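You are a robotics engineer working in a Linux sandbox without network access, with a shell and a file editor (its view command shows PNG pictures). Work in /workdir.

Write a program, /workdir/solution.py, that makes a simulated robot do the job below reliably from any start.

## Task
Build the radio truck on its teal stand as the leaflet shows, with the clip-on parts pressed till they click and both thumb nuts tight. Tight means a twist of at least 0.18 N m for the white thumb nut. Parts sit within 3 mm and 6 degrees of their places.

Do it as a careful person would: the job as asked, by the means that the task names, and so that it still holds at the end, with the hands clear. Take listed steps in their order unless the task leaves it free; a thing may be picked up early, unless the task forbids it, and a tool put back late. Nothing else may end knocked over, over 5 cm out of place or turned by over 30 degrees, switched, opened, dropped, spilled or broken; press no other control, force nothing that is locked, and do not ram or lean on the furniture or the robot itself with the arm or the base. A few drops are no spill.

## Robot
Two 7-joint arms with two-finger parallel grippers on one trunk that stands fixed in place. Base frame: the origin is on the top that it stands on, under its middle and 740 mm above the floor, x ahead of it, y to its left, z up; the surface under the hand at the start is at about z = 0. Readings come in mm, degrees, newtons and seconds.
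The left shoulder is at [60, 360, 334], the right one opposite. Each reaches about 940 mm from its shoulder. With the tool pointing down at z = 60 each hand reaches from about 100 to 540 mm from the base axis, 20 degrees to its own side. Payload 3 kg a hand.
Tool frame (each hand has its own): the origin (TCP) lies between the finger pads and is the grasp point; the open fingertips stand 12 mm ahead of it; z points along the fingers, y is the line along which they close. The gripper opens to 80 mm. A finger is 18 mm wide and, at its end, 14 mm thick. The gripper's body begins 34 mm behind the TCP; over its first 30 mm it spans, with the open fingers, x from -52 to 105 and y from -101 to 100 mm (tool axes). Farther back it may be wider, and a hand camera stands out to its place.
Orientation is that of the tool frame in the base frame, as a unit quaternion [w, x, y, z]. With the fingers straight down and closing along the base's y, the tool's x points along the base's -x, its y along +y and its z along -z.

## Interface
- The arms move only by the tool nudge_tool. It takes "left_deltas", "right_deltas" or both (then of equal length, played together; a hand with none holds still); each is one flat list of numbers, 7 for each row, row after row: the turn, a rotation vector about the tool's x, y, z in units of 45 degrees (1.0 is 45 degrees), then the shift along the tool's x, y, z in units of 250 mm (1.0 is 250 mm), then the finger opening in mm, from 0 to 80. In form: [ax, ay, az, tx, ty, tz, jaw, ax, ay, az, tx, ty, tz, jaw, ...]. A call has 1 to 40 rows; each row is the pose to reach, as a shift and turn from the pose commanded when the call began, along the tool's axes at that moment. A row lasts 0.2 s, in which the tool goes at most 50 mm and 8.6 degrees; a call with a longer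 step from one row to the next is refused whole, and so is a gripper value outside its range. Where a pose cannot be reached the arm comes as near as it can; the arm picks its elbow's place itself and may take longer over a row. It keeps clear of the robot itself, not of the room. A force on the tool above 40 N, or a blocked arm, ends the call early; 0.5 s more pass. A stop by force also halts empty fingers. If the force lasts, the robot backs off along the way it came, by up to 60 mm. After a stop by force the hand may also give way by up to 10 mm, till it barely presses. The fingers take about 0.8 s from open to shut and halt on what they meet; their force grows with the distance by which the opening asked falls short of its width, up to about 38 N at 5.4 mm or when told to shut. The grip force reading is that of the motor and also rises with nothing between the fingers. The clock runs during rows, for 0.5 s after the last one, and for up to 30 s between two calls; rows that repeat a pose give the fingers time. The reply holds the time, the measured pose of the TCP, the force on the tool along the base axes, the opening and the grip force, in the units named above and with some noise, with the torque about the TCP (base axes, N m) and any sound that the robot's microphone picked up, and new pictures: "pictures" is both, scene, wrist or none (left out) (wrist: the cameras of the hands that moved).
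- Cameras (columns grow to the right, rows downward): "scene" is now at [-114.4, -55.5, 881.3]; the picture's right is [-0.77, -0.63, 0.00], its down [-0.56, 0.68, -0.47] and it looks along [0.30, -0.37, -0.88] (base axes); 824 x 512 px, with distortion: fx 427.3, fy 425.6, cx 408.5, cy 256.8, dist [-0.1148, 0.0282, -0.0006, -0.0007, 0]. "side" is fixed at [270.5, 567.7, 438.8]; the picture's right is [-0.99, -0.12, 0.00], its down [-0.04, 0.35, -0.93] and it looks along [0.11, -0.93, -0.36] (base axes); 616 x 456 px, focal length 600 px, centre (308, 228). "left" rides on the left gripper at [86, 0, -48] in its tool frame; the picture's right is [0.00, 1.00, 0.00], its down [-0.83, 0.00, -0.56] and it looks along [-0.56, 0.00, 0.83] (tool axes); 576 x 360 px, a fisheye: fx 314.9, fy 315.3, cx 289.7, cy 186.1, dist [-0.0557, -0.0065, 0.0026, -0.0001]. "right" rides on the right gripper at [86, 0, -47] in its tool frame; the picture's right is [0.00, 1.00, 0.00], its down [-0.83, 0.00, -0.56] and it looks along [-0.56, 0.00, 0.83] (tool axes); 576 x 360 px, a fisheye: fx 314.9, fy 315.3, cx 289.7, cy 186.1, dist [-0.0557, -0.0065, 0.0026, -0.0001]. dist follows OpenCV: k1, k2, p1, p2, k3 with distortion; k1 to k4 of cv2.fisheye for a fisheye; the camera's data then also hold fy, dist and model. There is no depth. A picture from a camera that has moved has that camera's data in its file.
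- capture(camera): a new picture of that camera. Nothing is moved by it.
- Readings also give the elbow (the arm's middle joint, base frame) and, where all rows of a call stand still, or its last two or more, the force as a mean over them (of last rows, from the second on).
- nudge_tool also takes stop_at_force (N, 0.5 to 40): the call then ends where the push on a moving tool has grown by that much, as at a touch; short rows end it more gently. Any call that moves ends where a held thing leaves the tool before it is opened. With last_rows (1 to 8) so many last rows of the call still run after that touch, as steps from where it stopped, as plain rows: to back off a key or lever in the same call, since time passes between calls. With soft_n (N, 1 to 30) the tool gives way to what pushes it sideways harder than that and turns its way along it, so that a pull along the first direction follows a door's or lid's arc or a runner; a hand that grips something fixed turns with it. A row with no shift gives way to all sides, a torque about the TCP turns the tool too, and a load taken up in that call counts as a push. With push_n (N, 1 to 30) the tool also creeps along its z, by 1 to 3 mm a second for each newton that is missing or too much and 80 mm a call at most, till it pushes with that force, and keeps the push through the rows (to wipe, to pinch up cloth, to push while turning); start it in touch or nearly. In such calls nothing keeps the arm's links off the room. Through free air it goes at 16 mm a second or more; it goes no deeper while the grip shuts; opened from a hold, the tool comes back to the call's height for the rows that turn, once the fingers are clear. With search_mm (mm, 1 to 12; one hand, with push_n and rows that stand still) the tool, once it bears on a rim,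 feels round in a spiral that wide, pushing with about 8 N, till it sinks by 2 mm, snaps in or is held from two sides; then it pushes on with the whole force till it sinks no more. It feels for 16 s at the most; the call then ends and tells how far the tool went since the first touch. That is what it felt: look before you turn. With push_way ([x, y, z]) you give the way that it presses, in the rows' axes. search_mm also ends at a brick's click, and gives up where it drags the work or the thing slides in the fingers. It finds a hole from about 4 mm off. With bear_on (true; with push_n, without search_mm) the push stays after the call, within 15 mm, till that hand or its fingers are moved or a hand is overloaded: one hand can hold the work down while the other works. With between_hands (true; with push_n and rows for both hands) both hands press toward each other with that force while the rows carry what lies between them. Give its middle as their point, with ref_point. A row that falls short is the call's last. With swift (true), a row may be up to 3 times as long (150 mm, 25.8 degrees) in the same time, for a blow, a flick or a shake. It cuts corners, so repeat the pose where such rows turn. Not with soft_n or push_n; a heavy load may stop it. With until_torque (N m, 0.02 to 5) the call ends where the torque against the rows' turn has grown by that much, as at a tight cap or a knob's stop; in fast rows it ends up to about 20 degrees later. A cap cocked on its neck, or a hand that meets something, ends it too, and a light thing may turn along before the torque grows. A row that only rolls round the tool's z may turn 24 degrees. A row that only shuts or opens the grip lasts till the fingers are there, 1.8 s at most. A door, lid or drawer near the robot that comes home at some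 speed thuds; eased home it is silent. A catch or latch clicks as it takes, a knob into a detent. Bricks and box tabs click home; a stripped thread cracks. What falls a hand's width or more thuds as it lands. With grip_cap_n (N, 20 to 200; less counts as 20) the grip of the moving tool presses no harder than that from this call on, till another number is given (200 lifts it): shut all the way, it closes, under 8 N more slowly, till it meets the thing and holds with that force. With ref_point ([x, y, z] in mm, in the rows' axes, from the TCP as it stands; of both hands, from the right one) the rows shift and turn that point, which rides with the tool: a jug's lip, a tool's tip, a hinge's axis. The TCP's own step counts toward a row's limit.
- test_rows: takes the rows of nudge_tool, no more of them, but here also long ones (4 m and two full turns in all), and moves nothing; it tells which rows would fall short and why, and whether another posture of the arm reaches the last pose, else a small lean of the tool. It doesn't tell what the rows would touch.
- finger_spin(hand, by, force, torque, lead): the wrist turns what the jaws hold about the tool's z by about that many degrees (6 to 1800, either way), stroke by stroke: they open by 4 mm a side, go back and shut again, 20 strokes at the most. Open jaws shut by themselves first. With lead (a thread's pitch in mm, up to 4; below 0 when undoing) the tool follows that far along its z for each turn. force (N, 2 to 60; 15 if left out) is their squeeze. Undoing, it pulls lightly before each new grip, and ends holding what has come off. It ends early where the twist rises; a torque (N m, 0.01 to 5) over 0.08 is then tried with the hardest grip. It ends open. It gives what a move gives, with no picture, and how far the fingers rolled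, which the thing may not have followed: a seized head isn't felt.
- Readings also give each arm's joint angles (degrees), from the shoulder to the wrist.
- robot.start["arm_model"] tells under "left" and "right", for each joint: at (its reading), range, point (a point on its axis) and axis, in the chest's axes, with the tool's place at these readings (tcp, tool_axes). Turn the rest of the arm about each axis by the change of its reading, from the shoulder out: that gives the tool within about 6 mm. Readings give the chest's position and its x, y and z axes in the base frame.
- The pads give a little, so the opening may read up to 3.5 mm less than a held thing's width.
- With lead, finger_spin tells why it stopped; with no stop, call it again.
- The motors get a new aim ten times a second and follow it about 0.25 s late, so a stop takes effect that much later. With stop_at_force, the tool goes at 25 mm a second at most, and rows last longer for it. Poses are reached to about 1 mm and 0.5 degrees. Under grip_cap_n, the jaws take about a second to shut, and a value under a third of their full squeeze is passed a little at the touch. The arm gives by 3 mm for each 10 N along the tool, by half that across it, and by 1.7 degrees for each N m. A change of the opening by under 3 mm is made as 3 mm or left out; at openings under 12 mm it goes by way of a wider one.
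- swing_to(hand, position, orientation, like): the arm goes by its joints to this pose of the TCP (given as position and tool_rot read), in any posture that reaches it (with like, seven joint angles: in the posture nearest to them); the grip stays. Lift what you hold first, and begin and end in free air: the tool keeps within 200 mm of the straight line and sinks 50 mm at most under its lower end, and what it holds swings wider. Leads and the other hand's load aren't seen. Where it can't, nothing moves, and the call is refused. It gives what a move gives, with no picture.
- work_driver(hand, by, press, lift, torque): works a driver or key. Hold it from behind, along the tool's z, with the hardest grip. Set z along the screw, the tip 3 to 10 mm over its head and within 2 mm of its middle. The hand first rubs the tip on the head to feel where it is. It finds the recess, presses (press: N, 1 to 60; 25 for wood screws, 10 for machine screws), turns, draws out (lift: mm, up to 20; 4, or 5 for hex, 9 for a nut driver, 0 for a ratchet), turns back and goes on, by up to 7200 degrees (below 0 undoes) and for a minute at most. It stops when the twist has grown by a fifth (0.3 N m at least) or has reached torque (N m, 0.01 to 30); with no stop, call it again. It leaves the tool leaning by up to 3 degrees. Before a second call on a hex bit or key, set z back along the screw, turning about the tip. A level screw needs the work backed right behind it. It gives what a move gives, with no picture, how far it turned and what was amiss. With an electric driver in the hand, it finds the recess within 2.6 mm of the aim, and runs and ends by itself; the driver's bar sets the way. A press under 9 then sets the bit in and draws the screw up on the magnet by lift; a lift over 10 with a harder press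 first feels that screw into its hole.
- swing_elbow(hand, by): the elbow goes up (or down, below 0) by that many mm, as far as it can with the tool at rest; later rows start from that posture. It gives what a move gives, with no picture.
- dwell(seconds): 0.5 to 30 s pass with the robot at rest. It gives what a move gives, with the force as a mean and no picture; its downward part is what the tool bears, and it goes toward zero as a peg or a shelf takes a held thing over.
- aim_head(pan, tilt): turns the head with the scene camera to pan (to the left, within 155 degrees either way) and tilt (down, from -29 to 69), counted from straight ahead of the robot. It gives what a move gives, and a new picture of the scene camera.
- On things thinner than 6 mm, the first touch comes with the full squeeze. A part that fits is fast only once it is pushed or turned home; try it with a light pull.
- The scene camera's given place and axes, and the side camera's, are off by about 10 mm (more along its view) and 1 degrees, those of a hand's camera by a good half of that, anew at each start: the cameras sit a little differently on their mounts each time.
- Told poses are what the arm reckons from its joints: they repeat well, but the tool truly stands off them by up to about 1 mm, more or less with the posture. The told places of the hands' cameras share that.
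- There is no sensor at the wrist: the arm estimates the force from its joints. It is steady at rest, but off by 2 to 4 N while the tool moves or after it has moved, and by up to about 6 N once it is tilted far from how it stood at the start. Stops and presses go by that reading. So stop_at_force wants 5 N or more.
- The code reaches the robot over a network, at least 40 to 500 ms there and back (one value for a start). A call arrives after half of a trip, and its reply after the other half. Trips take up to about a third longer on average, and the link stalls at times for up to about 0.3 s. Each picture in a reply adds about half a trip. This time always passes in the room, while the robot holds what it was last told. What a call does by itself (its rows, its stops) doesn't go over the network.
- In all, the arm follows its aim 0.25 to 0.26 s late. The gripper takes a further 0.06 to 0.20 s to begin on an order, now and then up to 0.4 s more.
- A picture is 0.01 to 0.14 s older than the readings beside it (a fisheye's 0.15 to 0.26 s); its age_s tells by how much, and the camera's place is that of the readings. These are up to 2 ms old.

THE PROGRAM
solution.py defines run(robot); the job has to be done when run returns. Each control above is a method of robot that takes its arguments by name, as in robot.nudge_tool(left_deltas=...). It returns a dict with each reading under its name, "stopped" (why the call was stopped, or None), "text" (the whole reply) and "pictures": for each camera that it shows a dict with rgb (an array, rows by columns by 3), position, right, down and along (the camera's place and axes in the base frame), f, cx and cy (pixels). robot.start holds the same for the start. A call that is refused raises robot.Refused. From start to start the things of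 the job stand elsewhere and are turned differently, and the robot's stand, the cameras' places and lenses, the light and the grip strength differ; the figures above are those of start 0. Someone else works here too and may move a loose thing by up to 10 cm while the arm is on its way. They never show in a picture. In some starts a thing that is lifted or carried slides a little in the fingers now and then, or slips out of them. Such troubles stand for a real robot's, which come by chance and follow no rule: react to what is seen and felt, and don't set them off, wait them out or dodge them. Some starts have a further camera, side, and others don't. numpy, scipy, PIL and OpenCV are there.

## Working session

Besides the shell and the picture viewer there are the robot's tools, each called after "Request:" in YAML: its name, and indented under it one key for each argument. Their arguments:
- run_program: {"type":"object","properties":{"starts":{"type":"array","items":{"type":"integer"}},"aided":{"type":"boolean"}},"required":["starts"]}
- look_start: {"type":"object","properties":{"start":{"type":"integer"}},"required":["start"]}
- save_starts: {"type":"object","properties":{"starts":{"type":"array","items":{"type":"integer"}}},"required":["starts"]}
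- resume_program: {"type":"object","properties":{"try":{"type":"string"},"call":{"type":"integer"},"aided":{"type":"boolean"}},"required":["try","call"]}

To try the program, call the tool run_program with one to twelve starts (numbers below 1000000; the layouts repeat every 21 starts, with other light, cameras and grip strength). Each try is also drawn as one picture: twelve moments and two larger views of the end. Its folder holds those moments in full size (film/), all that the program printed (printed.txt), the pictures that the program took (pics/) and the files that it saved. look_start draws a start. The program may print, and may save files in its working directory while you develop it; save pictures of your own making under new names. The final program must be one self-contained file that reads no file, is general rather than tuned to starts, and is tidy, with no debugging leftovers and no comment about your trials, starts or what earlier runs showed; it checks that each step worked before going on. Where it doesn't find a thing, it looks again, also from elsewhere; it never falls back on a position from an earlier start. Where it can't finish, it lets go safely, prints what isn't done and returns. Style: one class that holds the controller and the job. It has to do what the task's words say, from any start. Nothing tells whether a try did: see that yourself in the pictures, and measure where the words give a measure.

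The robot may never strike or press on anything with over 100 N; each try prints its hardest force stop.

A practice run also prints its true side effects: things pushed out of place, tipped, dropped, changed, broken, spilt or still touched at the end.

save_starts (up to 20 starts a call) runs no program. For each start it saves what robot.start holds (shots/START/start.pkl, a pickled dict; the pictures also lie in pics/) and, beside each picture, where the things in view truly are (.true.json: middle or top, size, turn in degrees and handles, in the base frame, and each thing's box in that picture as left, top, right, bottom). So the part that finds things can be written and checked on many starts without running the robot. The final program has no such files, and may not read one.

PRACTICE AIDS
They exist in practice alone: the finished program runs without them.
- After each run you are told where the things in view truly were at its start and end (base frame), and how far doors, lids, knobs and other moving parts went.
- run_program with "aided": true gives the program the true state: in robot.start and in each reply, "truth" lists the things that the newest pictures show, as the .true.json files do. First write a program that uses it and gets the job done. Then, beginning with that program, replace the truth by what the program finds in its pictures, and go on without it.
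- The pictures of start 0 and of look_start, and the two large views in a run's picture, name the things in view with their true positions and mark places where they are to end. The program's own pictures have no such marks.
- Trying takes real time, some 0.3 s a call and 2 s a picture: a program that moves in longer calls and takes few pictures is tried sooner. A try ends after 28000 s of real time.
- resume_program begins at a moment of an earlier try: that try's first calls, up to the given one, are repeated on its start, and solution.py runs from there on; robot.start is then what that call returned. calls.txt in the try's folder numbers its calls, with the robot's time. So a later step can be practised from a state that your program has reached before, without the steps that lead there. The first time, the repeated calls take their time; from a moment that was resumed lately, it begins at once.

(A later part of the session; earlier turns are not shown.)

```bash
cd /workdir; cat dev/wrap.py dev/xp.py dev/show.py solution.py; ls runs/020_start1 runs/025_start1; cat src/35_detect.py
```

```text
"development wrapper: logs calls and pictures"
from sol import *
import pickle,time,traceback,copy,glob
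np.set_printoptions(suppress=True,precision=2,linewidth=200)
def strip(v):
    return Record(**{k:x for k,x in vars(v).items() if k not in('smooth','fields')})
def dress(v):
    v.smooth=cv2.GaussianBlur(v.rgb.astype(np.float32),(0,0),0.6); v.fields={}; return v
def fmt(x):
    if isinstance(x,(float,np.floating)): return '%.2f'%x
    if isinstance(x,(tuple,list,np.ndarray)): return '['+' '.join(('%.1f'%y if len(x)>2 else fmt(y)) if isinstance(y,(float,np.floating)) else fmt(y) for y in x)+']'
    return str(x)
class Dev(TruckBuilder):
    quiet=()
    def __init__(s,robot):
        s.t0=time.time(); s.n=0; s.trace=[]; s.truth=[]; s.views=[]
        if 'left' not in robot.start.get('pictures',{}) or 'right' not in robot.start['pictures']: robot.start['pictures']=pickle.load(open('/workdir/shots/0/start.pkl','rb'))['pictures']
        super().__init__(robot)
    def note(s,*a):
        if a[0] not in s.quiet: print(s.n,*map(fmt,a))
    def call(s,control,**k):
        try: r=super().call(control,**k)
        except s.robot.Refused as e:
            s.trace.append('x'); print('  refused',control,k.get('hand'),str(e)[:150]); raise
        s.n+=1; s.trace.append(control[0] if k.get('pictures','none')=='none' else 'P')
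        if r.get('truth'): s.truth=r['truth']
        if r['stopped']: print(s.n,'  stopped',control,r['stopped'])
        for l in r['text'].splitlines():
            if l.startswith('heard'): print(s.n,'  ',l)
        return r
    def look(s,arm):
        v=super().look(arm); v.hand=arm.name; v.n=s.n; w=strip(v)
        w.things=[(p.kind,p.frame.copy() if p.state!='held' else s.tool([a for a in s.arms if a.load is p][0])@inv(p.grip),p.state) for p in s.parts+[s.stand] if p.state!='lost']
        s.views.append(w); return v
    def save(s):
        parts=[{k:(x if k!='views' else [strip(v) for v in x]) for k,x in vars(p).items() if k not in('shape','carrier')} for p in s.parts]
        arms=[dict(jaw=a.jaw,correction=a.correction,aim=a.aim,camera=a.camera,load=[i for i,p in enumerate(s.parts) if p is a.load]) for a in s.arms]
        pickle.dump(dict(n=s.n,parts=parts,arms=arms,stand=s.stand.frame,room=(s.wall,s.border,s.easel,s.fixtures),extra=getattr(s,'extra',None)),open('state%d.pkl'%s.n,'wb'))
    def load(s,run,n):
        d=pickle.load(open(glob.glob(f'/workdir/runs/{run}*/state{n}.pkl')[0],'rb')); s.n=d['n']; s.set_stand(d['stand']); s.wall,s.border,s.easel,s.fixtures=d['room']; s.extra=d['extra']
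        for p,(kind,carrier,place) in zip(d['parts'],STEPS):
            q=Record(**p); q.shape=s.kit[kind]; q.carrier=next(x for x in s.parts+[s.stand] if x.kind==carrier); q.seat=shift(*place); q.step=len(s.parts); q.views=[dress(v) for v in p.get('views',[])]; s.parts.append(q)
        for a,x in zip(s.arms,d['arms']):
            vars(a).update(x); a.load=s.parts[x['load'][0]] if x['load'] else None
    def finish(s):
        pickle.dump(s.views,open('views.pkl','wb')); print('calls',s.n,'%.0f s'%(time.time()-s.t0))
    def part(s,kind,i=0): return [p for p in s.parts if p.kind==kind][i]
    def force(s,arm): return np.array(s.state[arm.name+'_contact_force'],float)
def runner(body,cls=Dev):
    def run(robot):
        b=cls(robot)
        try: body(b)
        except Exception: print(traceback.format_exc()[-900:])
        b.finish()
    return run
from wrap import *
def goal_of(b,part): return part.carrier.frame@part.seat@part.spin@part.grip
def rep(b,arm,part,tag=''):
    T=b.tool(arm)@inv(part.grip)@inv(part.spin); G=part.carrier.frame@part.seat
    b.note('  '+tag,'off',untwist(inv(G)@T),'F',b.force(arm),'w',b.state[arm.name+'_gripper_width'])
def align(b,pl,part,heights):
    arm=pl.arm; part.spin=inv(b.seat_frame(part))@pl.target; part.spin[:3,3]=min(part.shape.symmetries,key=lambda s:apart(s,part.spin)[1])[:3,3]
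    assert b.travel(arm,pl.place.hover); part.top=arm.aim[2,3]; views=[]
    for h in heights:
        views.append(b.look(arm)); b.check_carrier(part.carrier,views); b.check_grip(arm,views[-1])
        b.glide(arm,shift(z=h)@goal_of(b,part),rest=2)
def way(arm): return (arm.aim[:3,:3].T@[0,0,-1.]).tolist()
def press(b,arm,part,force,search=None,rows=10):
    k=dict(search_mm=search) if search else {}
    r=b.play([(arm,[arm.aim]*rows)],push_n=force,push_way=way(arm),**k); 
    if search: print('   ',[l for l in r['text'].splitlines() if 'touch' in l or 'felt' in l][:2])
    rep(b,arm,part,'pressed'); return r
def unload(b,arm,part):
    T=b.tool(arm); b.glide(arm,shift(z=0.3)@T,rest=2); rep(b,arm,part,'unloaded')
def fetch(b,part):
    for k in range(4):
        pl=b.plan_fitting(part)
        if pl and (pl.cost<3.5 or k):
            print('==',part.kind,pl.arm.name,'%.1f'%pl.cost,untwist(pl.hold@inv(DOWN)).round(),pl.gap,pl.slack)
            if b.take(part,pl): return pl
            continue
        pl=b.plan_shift(part); print('== shift',part.kind,pl.arm.name,'%.1f'%pl.cost,untwist(pl.hold@inv(DOWN)).round(),pl.rest[:2,3])
        if b.take(part,pl): b.put_down(pl.arm,pl)
def unplan(b):
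    pl=b.extra; pl.arm=[a for a in b.arms if a.name==pl.arm][0]; return pl
def keep(b,pl):
    b.extra=Record(**{k:(v if k!='arm' else v.name) for k,v in vars(pl).items()}); b.save(); print('saved',b.n)
"show.py run n1 n2 ... [-z zoom] [-c cols] [-k kind (centre)] [-r radius px] [-n no overlay]"
from wrap import *
import sys,argparse
from sv import sheet
ap=argparse.ArgumentParser(); ap.add_argument('run'); ap.add_argument('ns',nargs='*',type=int); ap.add_argument('-z',type=float,default=1); ap.add_argument('-c',type=int,default=3); ap.add_argument('-k'); ap.add_argument('-r',type=int,default=100); ap.add_argument('-n',action='store_true'); ap.add_argument('-m',type=int,default=300)
A=ap.parse_args(); SH={}
vs=pickle.load(open(glob.glob(f'/workdir/runs/{A.run}*/views.pkl')[0],'rb')); ims=[]
if not A.ns: print([v.n for v in vs]); sys.exit()
for n in A.ns:
    v=dress(min(vs,key=lambda v:abs(v.n-n))); im=np.clip(255*(v.rgb[...,::-1]/np.percentile(v.rgb,99))**0.75,0,255).astype(np.uint8)
    th=[(SH.get(k) or SH.setdefault(k,make_shape(SOLIDS[k])),T,st,k) for k,T,st in v.things]
    M=np.array([[A.z,0,(A.z-1)/2],[0,A.z,(A.z-1)/2]]); size=(int(576*A.z),int(360*A.z))
    if A.k:
        s,T=sorted([(st!='held',norm(T[:3,3]-v.tool[:3,3]),i) for i,(s,T,st,k) in enumerate(th) if k==A.k])[0],None; s,T=th[s[2]][:2]
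        c=project(v,apply(T,s.middle)); M[:,2]=A.z*(A.r-c); size=(int(2*A.r*A.z),)*2
    im=cv2.warpAffine(im,M,size,flags=cv2.INTER_CUBIC)
    for s,T,st,k in [] if A.n else th:
        if norm(T[:3,3]-v.tool[:3,3])>330: continue
        pts=seen_edges(v,s,T,[(a,b) for a,b,_,_ in th if b is not T and norm(b[:3,3]-T[:3,3])<150],A.m)[0]
        for p in project(v,pts)@M[:,:2].T+M[:,2]: cv2.circle(im,(int(round(p[0])),int(round(p[1]))),0 if A.z<2 else 1,(0,255,0) if st=='held' else (255,0,255),-1)
    cv2.putText(im,str(v.n),(3,14),0,0.5,(0,255,255),1); ims.append(im)
sheet(ims,A.c,'/workdir/m1.png')
import sys; sys.path.insert(0,'/workdir/dev')
from xp import *
def body(b):
    b.load('020',84); pl=unplan(b); p=b.parts[0]; a=pl.arm
    q0=b.joints(a)
    for s in np.arange(1,11)/20:
        T=tool_of(a.chain,q0+s*(pl.place.hover-q0))[0]; b.glide(a,T,rest=1)
        P=apply(b.tool(a)@inv(p.grip),p.shape.skin); d=norm(P[:,:2]-[60,-360],axis=1)
        print(s,b.state['left_gripper_width'],b.force(a),b.state['left_moment'],d.min().round(),P[d.argmin()].round())
        if s in(0.2,0.25): b.call('capture',camera='scene')
run=runner(body)
runs/020_start1:
calls.txt
film
film.png
pics
printed.txt
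solution.py
state72.pkl
state84.pkl
views.pkl

runs/025_start1:
calls.txt
film
film.png
pics
printed.txt
solution.py
views.pkl


# ---------------------------------------------------------------- finding parts on the table

CELL = 1.5
LEVELS = np.array([0, 4, 8, 12, 16, 21, 27, 33, 41, 49, 55])
BINS, RIM = 12, 90
# Logarithms of red over green, blue over green and brightness over the table's, then how far each may stray.
PAINTS = {"black": (0.02, 0, -1.0, 0.12, 0.15, 0.45), "grey": (0, 0.04, -0.45, 0.1, 0.1, 0.35),
          "metal": (0, 0.02, 0, 0.1, 0.1, 0.5), "white": (0.04, -0.05, 0.3, 0.1, 0.1, 0.35),
          "red": (1.0, -0.08, -0.25, 0.45, 0.25, 0.7), "green": (-0.6, -0.45, -0.35, 0.35, 0.3, 0.7),
          "blue": (-0.3, 0.45, -0.35, 0.25, 0.3, 0.7), "yellow": (0.23, -1.0, -0.3, 0.17, 0.6, 0.8),
          "orange": (0.6, -0.65, -0.4, 0.3, 0.45, 0.7), "amber": (0.5, -1.0, -0.2, 0.25, 0.55, 0.7),
          "brass": (0.17, -0.35, -0.3, 0.14, 0.3, 0.6), "teal": (-0.7, 0, -0.2, 0.45, 0.15, 0.7)}
GLINT = BINS + len(PAINTS)
# Large and plainly coloured parts are found first, so that small grey ones are not mistaken for bits of them.
FINDING_ORDER = ("body", "chassis", "cab", "geared axle", "plain axle", "spare wheel", "roll bar", "battery", "receiver",
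                 "seat", "nut", "aerial", "beacon", "bumper", "bull bar", "motor", "exhaust")
UNSTEADY = ("roll bar", "bull bar", "exhaust")


def hues(colours):
    red, green, blue = np.moveaxis(colours, -1, 0)
    return np.log(np.stack([red / green, blue / green, (red + green + blue) / 3], -1))


def likeness(features, paints):
    return 1 / (1 + (((features - paints[..., :3]) / paints[..., 3:]) ** 2).sum(-1) ** 2)


def paint_support(views, shape, frame, others=()):
    """How well the pictures show each of the shape's paints where it should be (0 to 1)."""
    spots, marks = apply(frame, shape.spots), []
    for view in views:
        shown = np.flatnonzero(in_picture(view, project(view, spots)))
        for blocker in [(shape, frame), *view.blockers, *others]:
            shown = shown[~hidden(*blocker, spots[shown], view.frame[:3, 3])]
        if len(shown):
            features = hues((sample(view.smooth, project(view, spots[shown])) + 2) / view.grey)
            paints = np.array(list(PAINTS.values()))[shape.paints[shown]] * [1, 1, 1, 1.2, 1.2, 2]
            marks += zip(shape.paints[shown], likeness(features, paints))
    paints, values = np.reshape(marks, (-1, 2)).T
    counts = np.bincount(paints.astype(int))
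    weights = np.minimum(counts, 8) / np.maximum(counts, 1)
    return float(weights[paints.astype(int)] @ values / max(1, weights @ counts))


def merit_of(views, shape, frame, others):
    return support(views, shape, frame, others)[0] + 0.5 * paint_support(views, shape, frame, others)


def make_map(views, low, high):
    """Stacks the views into colours and level edges of the space over a patch of the table."""
    grid = np.mgrid[low[0]:high[0]:CELL, low[1]:high[1]:CELL].transpose(1, 2, 0)
    sums = np.zeros((len(LEVELS),) + grid.shape[:2] + (6,), np.float32)
    for view in views:
        eye = view.frame[:3, 3]
        coarse = np.dstack([grid[::4, ::4], np.full(grid[::4, ::4].shape[:2], 10)])
        distance, pixels = norm(coarse - eye, axis=2), project(view, coarse)
        weight = in_picture(view, pixels, 8) * np.clip(3 * eye[2] / distance - 1.6, 0, 1) * (250 / np.maximum(distance, 200))
        for shape, frame in view.blockers:
            weight[weight > 0] *= ~hidden(shape, frame, coarse[weight > 0], eye)
        weight = cv2.blur(cv2.erode(weight.astype(np.float32), np.ones((3, 3))), (3, 3))
        if weight.sum() < 10:
            continue
        left, top, width, height = cv2.boundingRect((weight > 0).astype(np.uint8))
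        inner = np.s_[top:top + height, left:left + width]
        fine = np.mgrid[0:4 * height - 3, 0:4 * width - 3][::-1].transpose(1, 2, 0) / 4
        weight = sample(weight[inner], fine)[..., None]
        for level, height in enumerate(LEVELS):
            pixels = sample(project(view, coarse[inner] + [0, 0, height - 10]).astype(np.float32), fine)
            image = sample(view.smooth, pixels) * (100 / view.grey)
            layer = np.dstack([image, edge_field(image), np.ones_like(weight)]) * weight * in_picture(view, pixels)[..., None]
            sums[level, 4 * top:4 * top + len(fine), 4 * left:4 * left + fine.shape[1]] += layer
    weights = sums[..., 5:]
    colours = (sums[..., :3] + 1) / (weights + 0.01) + 2
    ground = cv2.resize(colours[0].mean(2), None, fx=0.25, fy=0.25, interpolation=cv2.INTER_AREA)
    ground = cv2.medianBlur(np.clip(ground, 0, 255).astype(np.uint8), 7)
    ground = cv2.blur(cv2.morphologyEx(ground, cv2.MORPH_CLOSE, np.ones((13, 13))), (5, 5))
    colours /= cv2.resize(ground, grid.shape[1::-1])[..., None] + np.float32(1)
    return Record(low=np.array(low[:2], float), grid=grid, colours=colours, edges=sums[..., 3:5] / (weights + 0.3),
                  seen=weights[2, ..., 0])


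def evidence(chart):
    """Per level, how well each cell bears out an edge of each direction and each paint (0 to 100), with a rim round it."""
    angles = 2 * np.pi * np.arange(BINS) / BINS
    stack = np.zeros((len(LEVELS), GLINT + 1) + tuple(np.add(chart.seen.shape, 2 * RIM)), np.int8)
    for layers, colours, edges in zip(stack[..., RIM:-RIM, RIM:-RIM], chart.colours, chart.edges):
        edges = cv2.GaussianBlur(edges, (0, 0), 0.7)
        for layer, angle in zip(layers, angles):
            layer[:] = 100 * (edges[..., 1] * np.sin(angle) - edges[..., 0] * np.cos(angle))
        features = hues(colours)
        for layer, paint in zip(layers[BINS:], PAINTS.values()):
            layer[:] = 100 * likeness(features, np.float32(paint))
        ridge = features[..., 2] - cv2.GaussianBlur(features[..., 2], (0, 0), 4)
        layers[GLINT] = np.clip(ridge * 8, -1, 1.2) * layers[BINS + list(PAINTS).index("metal")]
        layers[BINS + list(PAINTS).index("metal")] *= abs(features[..., 2]) > 0.09
    return stack


def offsets(stack, points, layers):
    """Places in the flattened stack of points given from the chart's corner."""
    cells = (points[:, :2] / CELL).round().astype(int) + RIM
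    return np.array([abs(points[:, 2:] - LEVELS).argmin(1), layers, *cells.T]).T @ stack.strides


def scan(stack, cells, template, turns):
    """For each cell, a template's best score over the given turns, and that turn."""
    scores, flat = [], stack.ravel()
    for angle in turns:
        frame = turn("z", angle)
        bins = ((template.angles + angle) * BINS / 180).round().astype(int) % BINS
        edges, spots = offsets(stack, apply(frame, template.edges), bins), offsets(stack, apply(frame, template.spots), template.paints)
        scores.append(flat[cells + edges[:, None]].mean(0) + 0.4 * flat[cells + spots[:, None]].mean(0))
    return np.max(scores, 0) / 100, np.array(turns)[np.argmax(scores, 0)]


def proposals(chart, stack, busy, shape, templates, count):
    """The best scoring frames of a shape by each of the templates, among the busy cells of the chart."""
    paint, size = BINS + np.bincount(shape.paints).argmax(), int(shape.radius / CELL / 1.5) | 1
    share = cv2.blur(stack[1:8, paint, RIM:-RIM, RIM:-RIM].max(0).astype(np.float32), (size, size))
    busy = busy & (cv2.dilate(share, np.ones((size, size))) > 15)
    cells, places, found = np.argwhere(busy) @ stack.strides[2:], chart.grid[busy], []
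    for template in templates if len(cells) else ():
        scores, turns = scan(stack, cells, template, template.turns)
        for _ in range(count):
            best = scores.argmax()
            found.append((scores[best], shift(*places[best]) @ turn("z", turns[best]) @ template.pose))
            scores[norm(places - places[best], axis=1) < 7] = -1
    return sorted(found, key=lambda each: -each[0])


def footprint(chart, shape, frame, margin):
    mask = np.zeros(chart.seen.shape, np.uint8)
    cells = ((apply(frame, shape.skin)[:, :2] - chart.low) / CELL).round().astype(int)
    mask[tuple(cells[((cells >= 0) & (cells < mask.shape)).all(1)].T)] = 1
    return cv2.distanceTransform(1 - mask, cv2.DIST_L2, 3) * CELL <= margin


def overlap(shape, frame, others):
    """The largest share of a shape that lies well inside one of the others."""
    points = apply(frame, shape.skin[::3])
    return max([(depths(other, apply(inv(place), points)).min(1) < -1.5).mean() for other, place in others
                if norm(apply(place, other.middle) - apply(frame, shape.middle)) < other.radius + shape.radius] + [0])


def settle(views, shape, frame, others):
    """Fits a resting shape to the pictures; where it leans on one of the others, it may be raised and tilted."""
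    middle = shift(*apply(frame, shape.middle))
    members = [(shape, inv(middle) @ frame)]
    flat = shift(z=-apply(frame, shape.corners)[:, 2].min()) @ frame
    leans = overlap(shape, shift(z=-2) @ flat, others) > 0 or abs(flat[2, 3] - frame[2, 3]) > 2
    spread = (3, 3, 3, 5, 5, 4) if leans else (3, 3, 0.5, 0.4, 0.4, 4)
    return fit(views, members, middle, spread, others=others) @ members[0][1]


def pin_down(views, shape, frame, others, span):
    """The best fit of a resting shape near the frame, either way round."""
    middle = shift(*apply(frame, shape.middle))
    others = [(other, place) for other, place in others
              if norm(apply(place, other.middle) - middle[:3, 3]) < other.radius + shape.radius + 70]
    upright = shape.symmetries[:, :3, :3] @ frame[2, :3] @ frame[2, :3] > 0.98
    step = min(6, 150 / shape.radius)
    turns = [(0,)] if upright.sum() > 2 else [(angle - step, angle, angle + step) for angle in (0, 180)[:3 - upright.sum()]]
    options = [frame] + [search(views, shape, frame, span, each, others) for each in turns]
    options = [settle(views, shape, option, others) for option in options]
    return max(options, key=lambda option: merit_of(views, shape, option, others))


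def find_parts(chart, views, kit, kinds, others, allowed, tumbled):
    """Yields (kind, frame, merit) for those of the kinds that the chart shows, given the (shape, frame) pairs known.

    Unless they may have tumbled, parts that stand firmly are only sought the right way up."""
    stack, others = evidence(chart), list(others)
    strength = cv2.dilate(cv2.blur(norm(chart.edges[1:7], axis=3).max(0), (5, 5)), np.ones((17, 17)))
    busy = allowed & (chart.seen > 0.1) & ((strength > 0.25) | (norm(hues(chart.colours[3]), axis=2) > 0.3))
    busy[1::2], busy[:, 1::2] = False, False
    for shape, frame in others:
        if shape is not kit["stand"]:
            busy &= ~footprint(chart, shape, frame, 3)
    for kind in sorted(kinds, key=FINDING_ORDER.index):
        shape, options = kit[kind], []
        templates = [each for each in shape.templates
                     if tumbled or each.pose[2, 2] > (-0.5 if kind in UNSTEADY else 0.99)]
        for score, frame in proposals(chart, stack, busy, shape, templates, 6)[:10]:
            near = best_views(views, apply(frame, shape.middle), 6)
            if near and score > 0.3:
                frame = settle(near, shape, frame, others)
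                if overlap(shape, frame, others) < 0.03:
                    options.append((merit_of(near, shape, frame, others) + 0.6 * score, frame))
        merit, frame = max(options, key=lambda each: each[0], default=(0, None))
        if merit > 0.62:
            frame = pin_down(best_views(views, apply(frame, shape.middle), 8), shape, frame, others, shape.radius / 6)
            others.append((shape, frame))
            busy &= ~footprint(chart, shape, frame, 6)
            stack[:, :, RIM:-RIM, RIM:-RIM] *= ~footprint(chart, shape, frame, 2)
            yield kind, frame, merit


def long_lines(chart, axis, length):
    """Where the chart has a long straight edge on the table whose normal is the given axis."""
    strength = np.maximum(chart.edges[0, ..., 0] * (2 * axis - 1), 0)
    strength = cv2.dilate(strength, np.ones((3, 1) if axis == 0 else (1, 3)))
    size = int(length / CELL) | 1
    return cv2.blur(strength, (size, 1) if axis == 0 else (1, size))


def find_wall(chart, nearest):
    """The y of the crease between the table and the wall on the right, or None."""
    ys = chart.grid[0, :, 1]
    seen = chart.seen > 0.3
    profile = (long_lines(chart, 1, 10) * seen).sum(0) / (seen.sum(0) + 60) * (ys < nearest)
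    return ys[profile > 0.6 * profile.max()].max() + 3 if profile.max() > 0.25 else None


def find_easels(chart, nearest):
    """The foot's x and the span in y of each leaflet."""
    feature = np.log(chart.colours[0, ..., 0] / chart.colours[0, ..., 2])
    paper = cv2.blur(((feature > 0.07) & (feature < 0.35)).astype(np.float32), (21, 5))
    feet = (long_lines(chart, 0, 30) > 0.25) & (np.roll(paper, -5, 0) > 0.45) & (chart.grid[..., 0] > nearest)
    feet = cv2.morphologyEx(feet.astype(np.uint8), cv2.MORPH_CLOSE, np.ones((1, 41)))
    count, labels = cv2.connectedComponents(feet)
    found = []
    for label in range(1, count):
        xs, ys = chart.grid[labels == label].T
        ends = ys.min() - 4, ys.max() + (4 if ys.max() < chart.grid[0, -1, 1] - 30 else 600)
        if np.ptp(ys) > (200 if ends[1] - ends[0] < 600 else 30):
            found.append((np.percentile(xs, 5), *ends))
    return found


def resting_poses(shape, symmetries):
    """The frames in which the shape rests on a table, with its middle over the origin; upright comes first."""
    points = shape.middle + np.mgrid[-11:12, -11:12, -11:12].reshape(3, -1).T * np.ptp(shape.corners, axis=0) / 23
    shape.centre = points[depths(shape, points).min(1) < 0].mean(0)
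    planes = np.unique(ConvexHull(shape.corners).equations.round(4) + 0.0, axis=0)
    heights = -(planes[:, :3] @ shape.centre + planes[:, 3])
    feet = shape.centre + planes[:, :3] * heights[:, None]
    stable = (feet @ planes[:, :3].T + planes[:, 3]).max(1) < 0.02
    downs = []
    for down in sorted(planes[stable, :3], key=lambda way: round(way[2], 2) + abs(way[1]) / 10):
        if all((symmetries[:, :3, :3] @ down @ known).max() < 0.96 for known in downs):
            downs.append(unit(down * (abs(down) > 0.03)))
    poses = []
    for down in downs:
        axis = np.cross(down, [0, 0, -1]) if abs(down[2]) < 0.9999 else np.array([0, 1, 0])
        pose = twist(np.r_[0, 0, 0, unit(axis) * np.degrees(np.arccos(np.clip(-down[2], -1, 1)))])
        poses.append(shift(*-apply(pose, shape.middle)[:2], -apply(pose, shape.corners)[:, 2].min()) @ pose)
    return poses


def make_template(shape, pose, dice):
    """The level edges and painted spots that a resting shape shows from above, and the turns that tell it apart."""
    eyes = [np.array([x, y, 300.0]) for x, y in ((0, 0), (150, 40), (-40, 150), (-150, -40), (40, -150))]
    points, tangents = map(np.vstack, zip(*(outline(shape, pose, eye) for eye in eyes)))
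    level = dice.choice(np.flatnonzero((abs(tangents[:, 2]) < 0.6) & (points[:, 2] < LEVELS[-1] + 4)), 110)
    spots = apply(pose, shape.spots)
    shown = np.flatnonzero((sum(~hidden(shape, pose, spots, eye) for eye in eyes) >= 3) & (spots[:, 2] < LEVELS[-1] + 4))
    shown = shown[np.linspace(0, len(shown) - 1, 40).astype(int)]
    alike = (shape.symmetries[:, :3, :3] @ pose[2, :3] @ pose[2, :3] > 0.999).sum()
    span = norm(points[:, :2], axis=1).max()
    return Record(pose=pose, edges=points[level], angles=np.degrees(np.arctan2(tangents[level, 0], -tangents[level, 1])),
                  spots=spots[shown], paints=BINS + shape.paints[shown],
                  turns=np.arange(0, 360 / alike, min(15, 190 / span)))


def make_kit():
    """The shape of each kind of part, with its symmetries and a template for each resting pose."""
    kit, dice = {}, np.random.default_rng(0)
    for kind, solids in SOLIDS.items():
        shape = kit[kind] = make_shape(solids)
        shape.symmetries = SYMMETRIES[kind]
        inside = depths(shape, shape.skin)
        colours = shape.colours[np.where(inside < 0.01, np.arange(len(solids)), -1).argmax(1)]
        groups = [dice.permutation(np.flatnonzero(colours == paint)) for paint in PAINTS]
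        groups = [group[:int(6 * len(group) ** 0.5)] for group in groups]
        shape.spots, shape.paints = shape.skin[np.concatenate(groups)], np.repeat(range(len(PAINTS)), list(map(len, groups)))
        poses = [pose for pose in resting_poses(shape, shape.symmetries) if apply(pose, shape.centre)[2] < 45]
        shape.templates = [make_template(shape, pose, dice) for pose in poses if kind != "stand"]
    for template in kit["exhaust"].templates:
        template.spots = apply(template.pose, np.linspace((0, 0, 3), (0, 0, 40), 20))
        template.paints = np.full(20, GLINT)
    return kit


def best_views(views, point, count):
    """The nearest views that have the point well inside their picture and in plain sight."""
    shown = [view for view in views if in_picture(view, project(view, point), 12)
             and not any(hidden(*blocker, point[None], view.frame[:3, 3])[0] for blocker in view.blockers)]
    return sorted(shown, key=lambda view: norm(view.frame[:3, 3] - point))[:count]
```

View /workdir/leaf2.png

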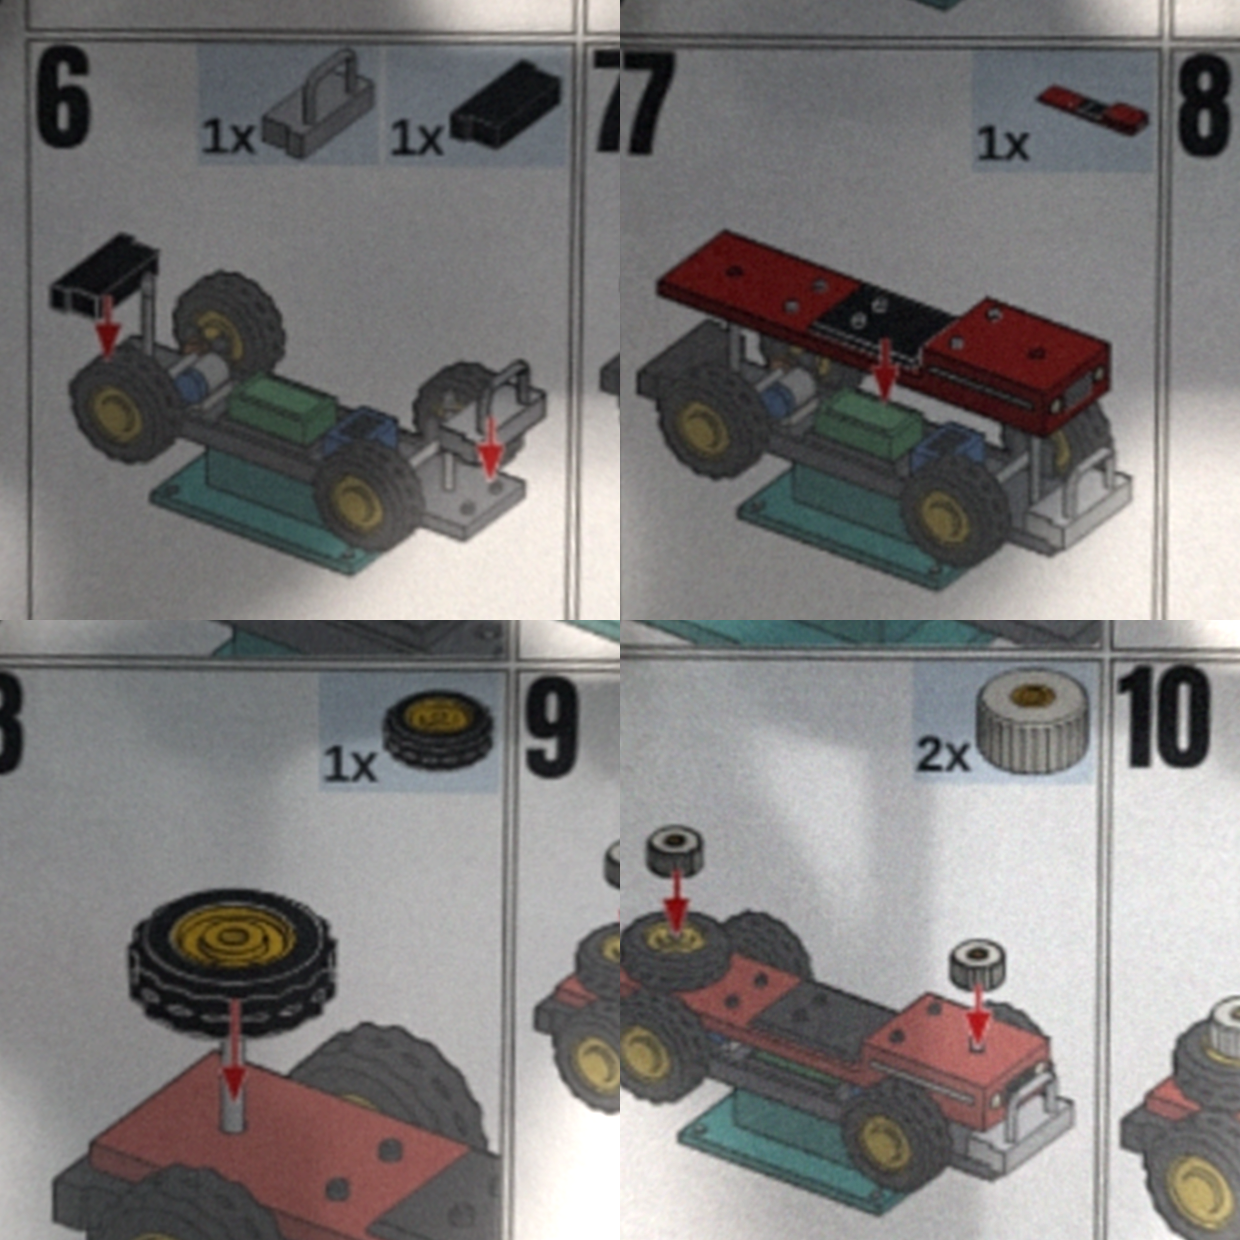

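View /workdir/start0/pics/000_scene.png

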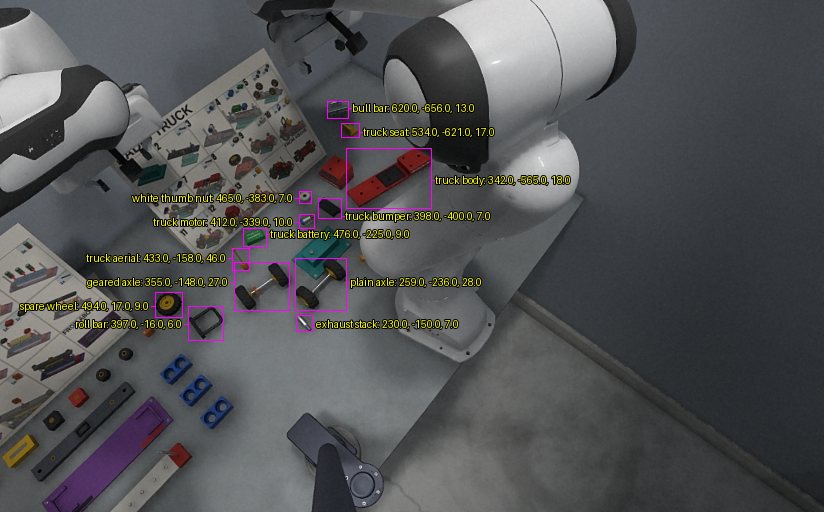

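```bash
cd /workdir; cat dev/t_all.py dev/fake.py; cat runs/020_start1/solution.py; head -c 1500 runs/020_start1/printed.txt; ls shots | head -30
```

```text
from t_plan import *
def setup2(n):
    b=setup(n); loose=b.parts; b.parts=[]; rng=np.random.default_rng(n)
    for kind,carrier,place in STEPS:
        c=next(p for p in b.parts+[b.stand] if p.kind==carrier); q=next((q for q in loose if q.kind==kind and q.state=='loose'),None)
        p=Record(kind=kind,shape=b.kit[kind],carrier=c,seat=shift(*place),state='lost',step=len(b.parts))
        if q: q.state='x'; p.frame,p.state=q.frame,'loose'
        b.parts.append(p)
    for p in b.parts:
        while p.state=='lost':
            T=shift(rng.uniform(100,b.stand.frame[0,3]+150),b.stand.frame[1,3]+rng.uniform(-380,300))@turn('z',rng.uniform(0,360)); P=apply(T,p.shape.skin[::10])
            if min(cdist(P[:,:2],apply(f,s.skin[::10])[:,:2]).min() for s,f in b.things())>25 and depths(b.mounts,P).min()>40: p.frame,p.state=T,'loose'
    return b
def sim(n,stop=None):
    b=setup2(n); out=[]; t0=time.time()
    def move(p,pl): out.append('>%s:%s%.1f/%.1f'%(p.kind[:4],pl.arm.name[0],pl.cost,pl.after)); p.frame=pl.rest
    b.move=move; b.clear_site(); out.append('(%.0fs)'%(time.time()-t0))
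    for p in b.parts:
        if p.kind==stop: return b,p
        t=time.time(); pl=b.ready(p)
        if not pl or pl.cost>2.6 or time.time()-t>25: out.append('%s=%s'%(p.kind[:5].upper(),'%s%.1f'%(pl.arm.name[0],pl.cost) if pl else 'XX')+('(%.0fs)'%(time.time()-t) if time.time()-t>25 else ''))
        if not pl: pickle.dump([(q.frame,q.state) for q in b.parts],open(f'/tmp/fail{n}_{[q is p for q in b.parts].index(True)}.pkl','wb'))
        p.frame,p.state=b.seat_frame(p),'fitted'
    print(n,b.stand.frame[:2,3],'%.0fs'%(time.time()-t0),' '.join(out),flush=True)
if __name__=='__main__':
  for n in map(int,sys.argv[1:]): sim(n)
"kinematic stand-in for the robot, for checking the planners offline"
from sol import *
import pickle
np.set_printoptions(suppress=True,precision=2,linewidth=200)
class Fake:
    class Refused(Exception): pass
    def __init__(s,n):
        s.start=pickle.load(open(f'/workdir/shots/{n}/start.pkl','rb')); s.ch={h:make_chain(s.start,h) for h in('left','right')}
        s.q={h:np.array(s.start[h+'_joint angles'],float) for h in s.ch}; s.w={h:80. for h in s.ch}; s.log=[]
    def reply(s):
        r={'stopped':None,'text':'','pictures':s.start['pictures']}
        for h in s.ch:
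            T=tool_of(s.ch[h],s.q[h])[0]; r[h+'_position']=T[:3,3]; r[h+'_tool_rot']=np.roll(Rotation.from_matrix(T[:3,:3]).as_quat(),1); r[h+'_joint angles']=s.q[h]; r[h+'_gripper_width']=s.w[h]; r[h+'_contact_force']=[0,0,0]
        return r
    def swing_to(s,hand,position,orientation,like): s.q[hand]=np.array(like); s.log.append('S'); return s.reply()
    def nudge_tool(s,**k):
        for h in s.ch:
            if h+'_deltas' in k:
                rows=np.reshape(k[h+'_deltas'],(-1,7)); T=tool_of(s.ch[h],s.q[h])[0]
                s.q[h]=follow(s.ch[h],s.q[h],[T@twist(np.r_[r[3:6]*250,r[:3]*45]) for r in rows])[0][-1]; s.w[h]=rows[-1,6]
        s.log.append('P' if k['pictures']!='none' else 'n'); return s.reply()
import sys; sys.path.insert(0,'/workdir/dev')
from wrap import *
def body(b):
    b.find_stand(); b.take_stock(); b.save()
    for a in b.arms: print(a.name,untwist(a.correction),untwist(a.stand))
    print([(p.kind[:4],*p.frame[:2,3].round().astype(int).tolist()) if p.state!='lost' else p.kind for p in b.parts])
    p=b.parts[0]; pl=b.plan(p,p.carrier.frame@p.seat@p.shape.symmetries,b.arms); print(pl.arm.name,pl.cost,untwist(pl.hold))
    print(b.take(p,pl)); b.extra=Record(**{k:(v if k!='arm' else v.name) for k,v in vars(pl).items()}); b.save()
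run=runner(body)
left [ 3.79  0.5   8.61 -0.68 -0.41 -0.21] [324.36   0.33  -0.36   0.     0.   -89.97]
right [-3.31 -2.1   3.64 -0.16  0.91  0.08] [325.87   0.24   0.07  -0.    -0.   -90.  ]
[('chas', 195, -251), ('moto', 427, 59), ('batt', 468, 296), ('rece', 214, 17), ('gear', 359, 279), ('plai', 124, 156), ('bump', 332, -166), ('bull', 441, -49), ('body', 342, -357), ('spar', 402, 154), ('nut', 403, -2), ('nut', 182, -33), ('roll', 246, 290), ('seat', 242, -71), ('exha', 307, 109), ('aeri', 468, 158), ('cab', 458, -311), ('beac', 339, 117), ('beac', 485, -205)]
left 2.2544682531006215 [ 42.   0.  14. 180.  -0.   0.]
78 place chassis 0.69 [-0.4 -0.2 0.3 0.1 0.1 -0.0] 6
80 place chassis 0.75 [0.0 -0.0 -0.0 0.0 0.0 0.0] 7
82 shut 51.50 51.80 [-0.1 0.4 0.5 0.1 0.2 0.2]
True
calls 84 123 s
0
1
10
11
12
13
14
15
16
17
18
19
2
3
4
5
6
7
8
9
```

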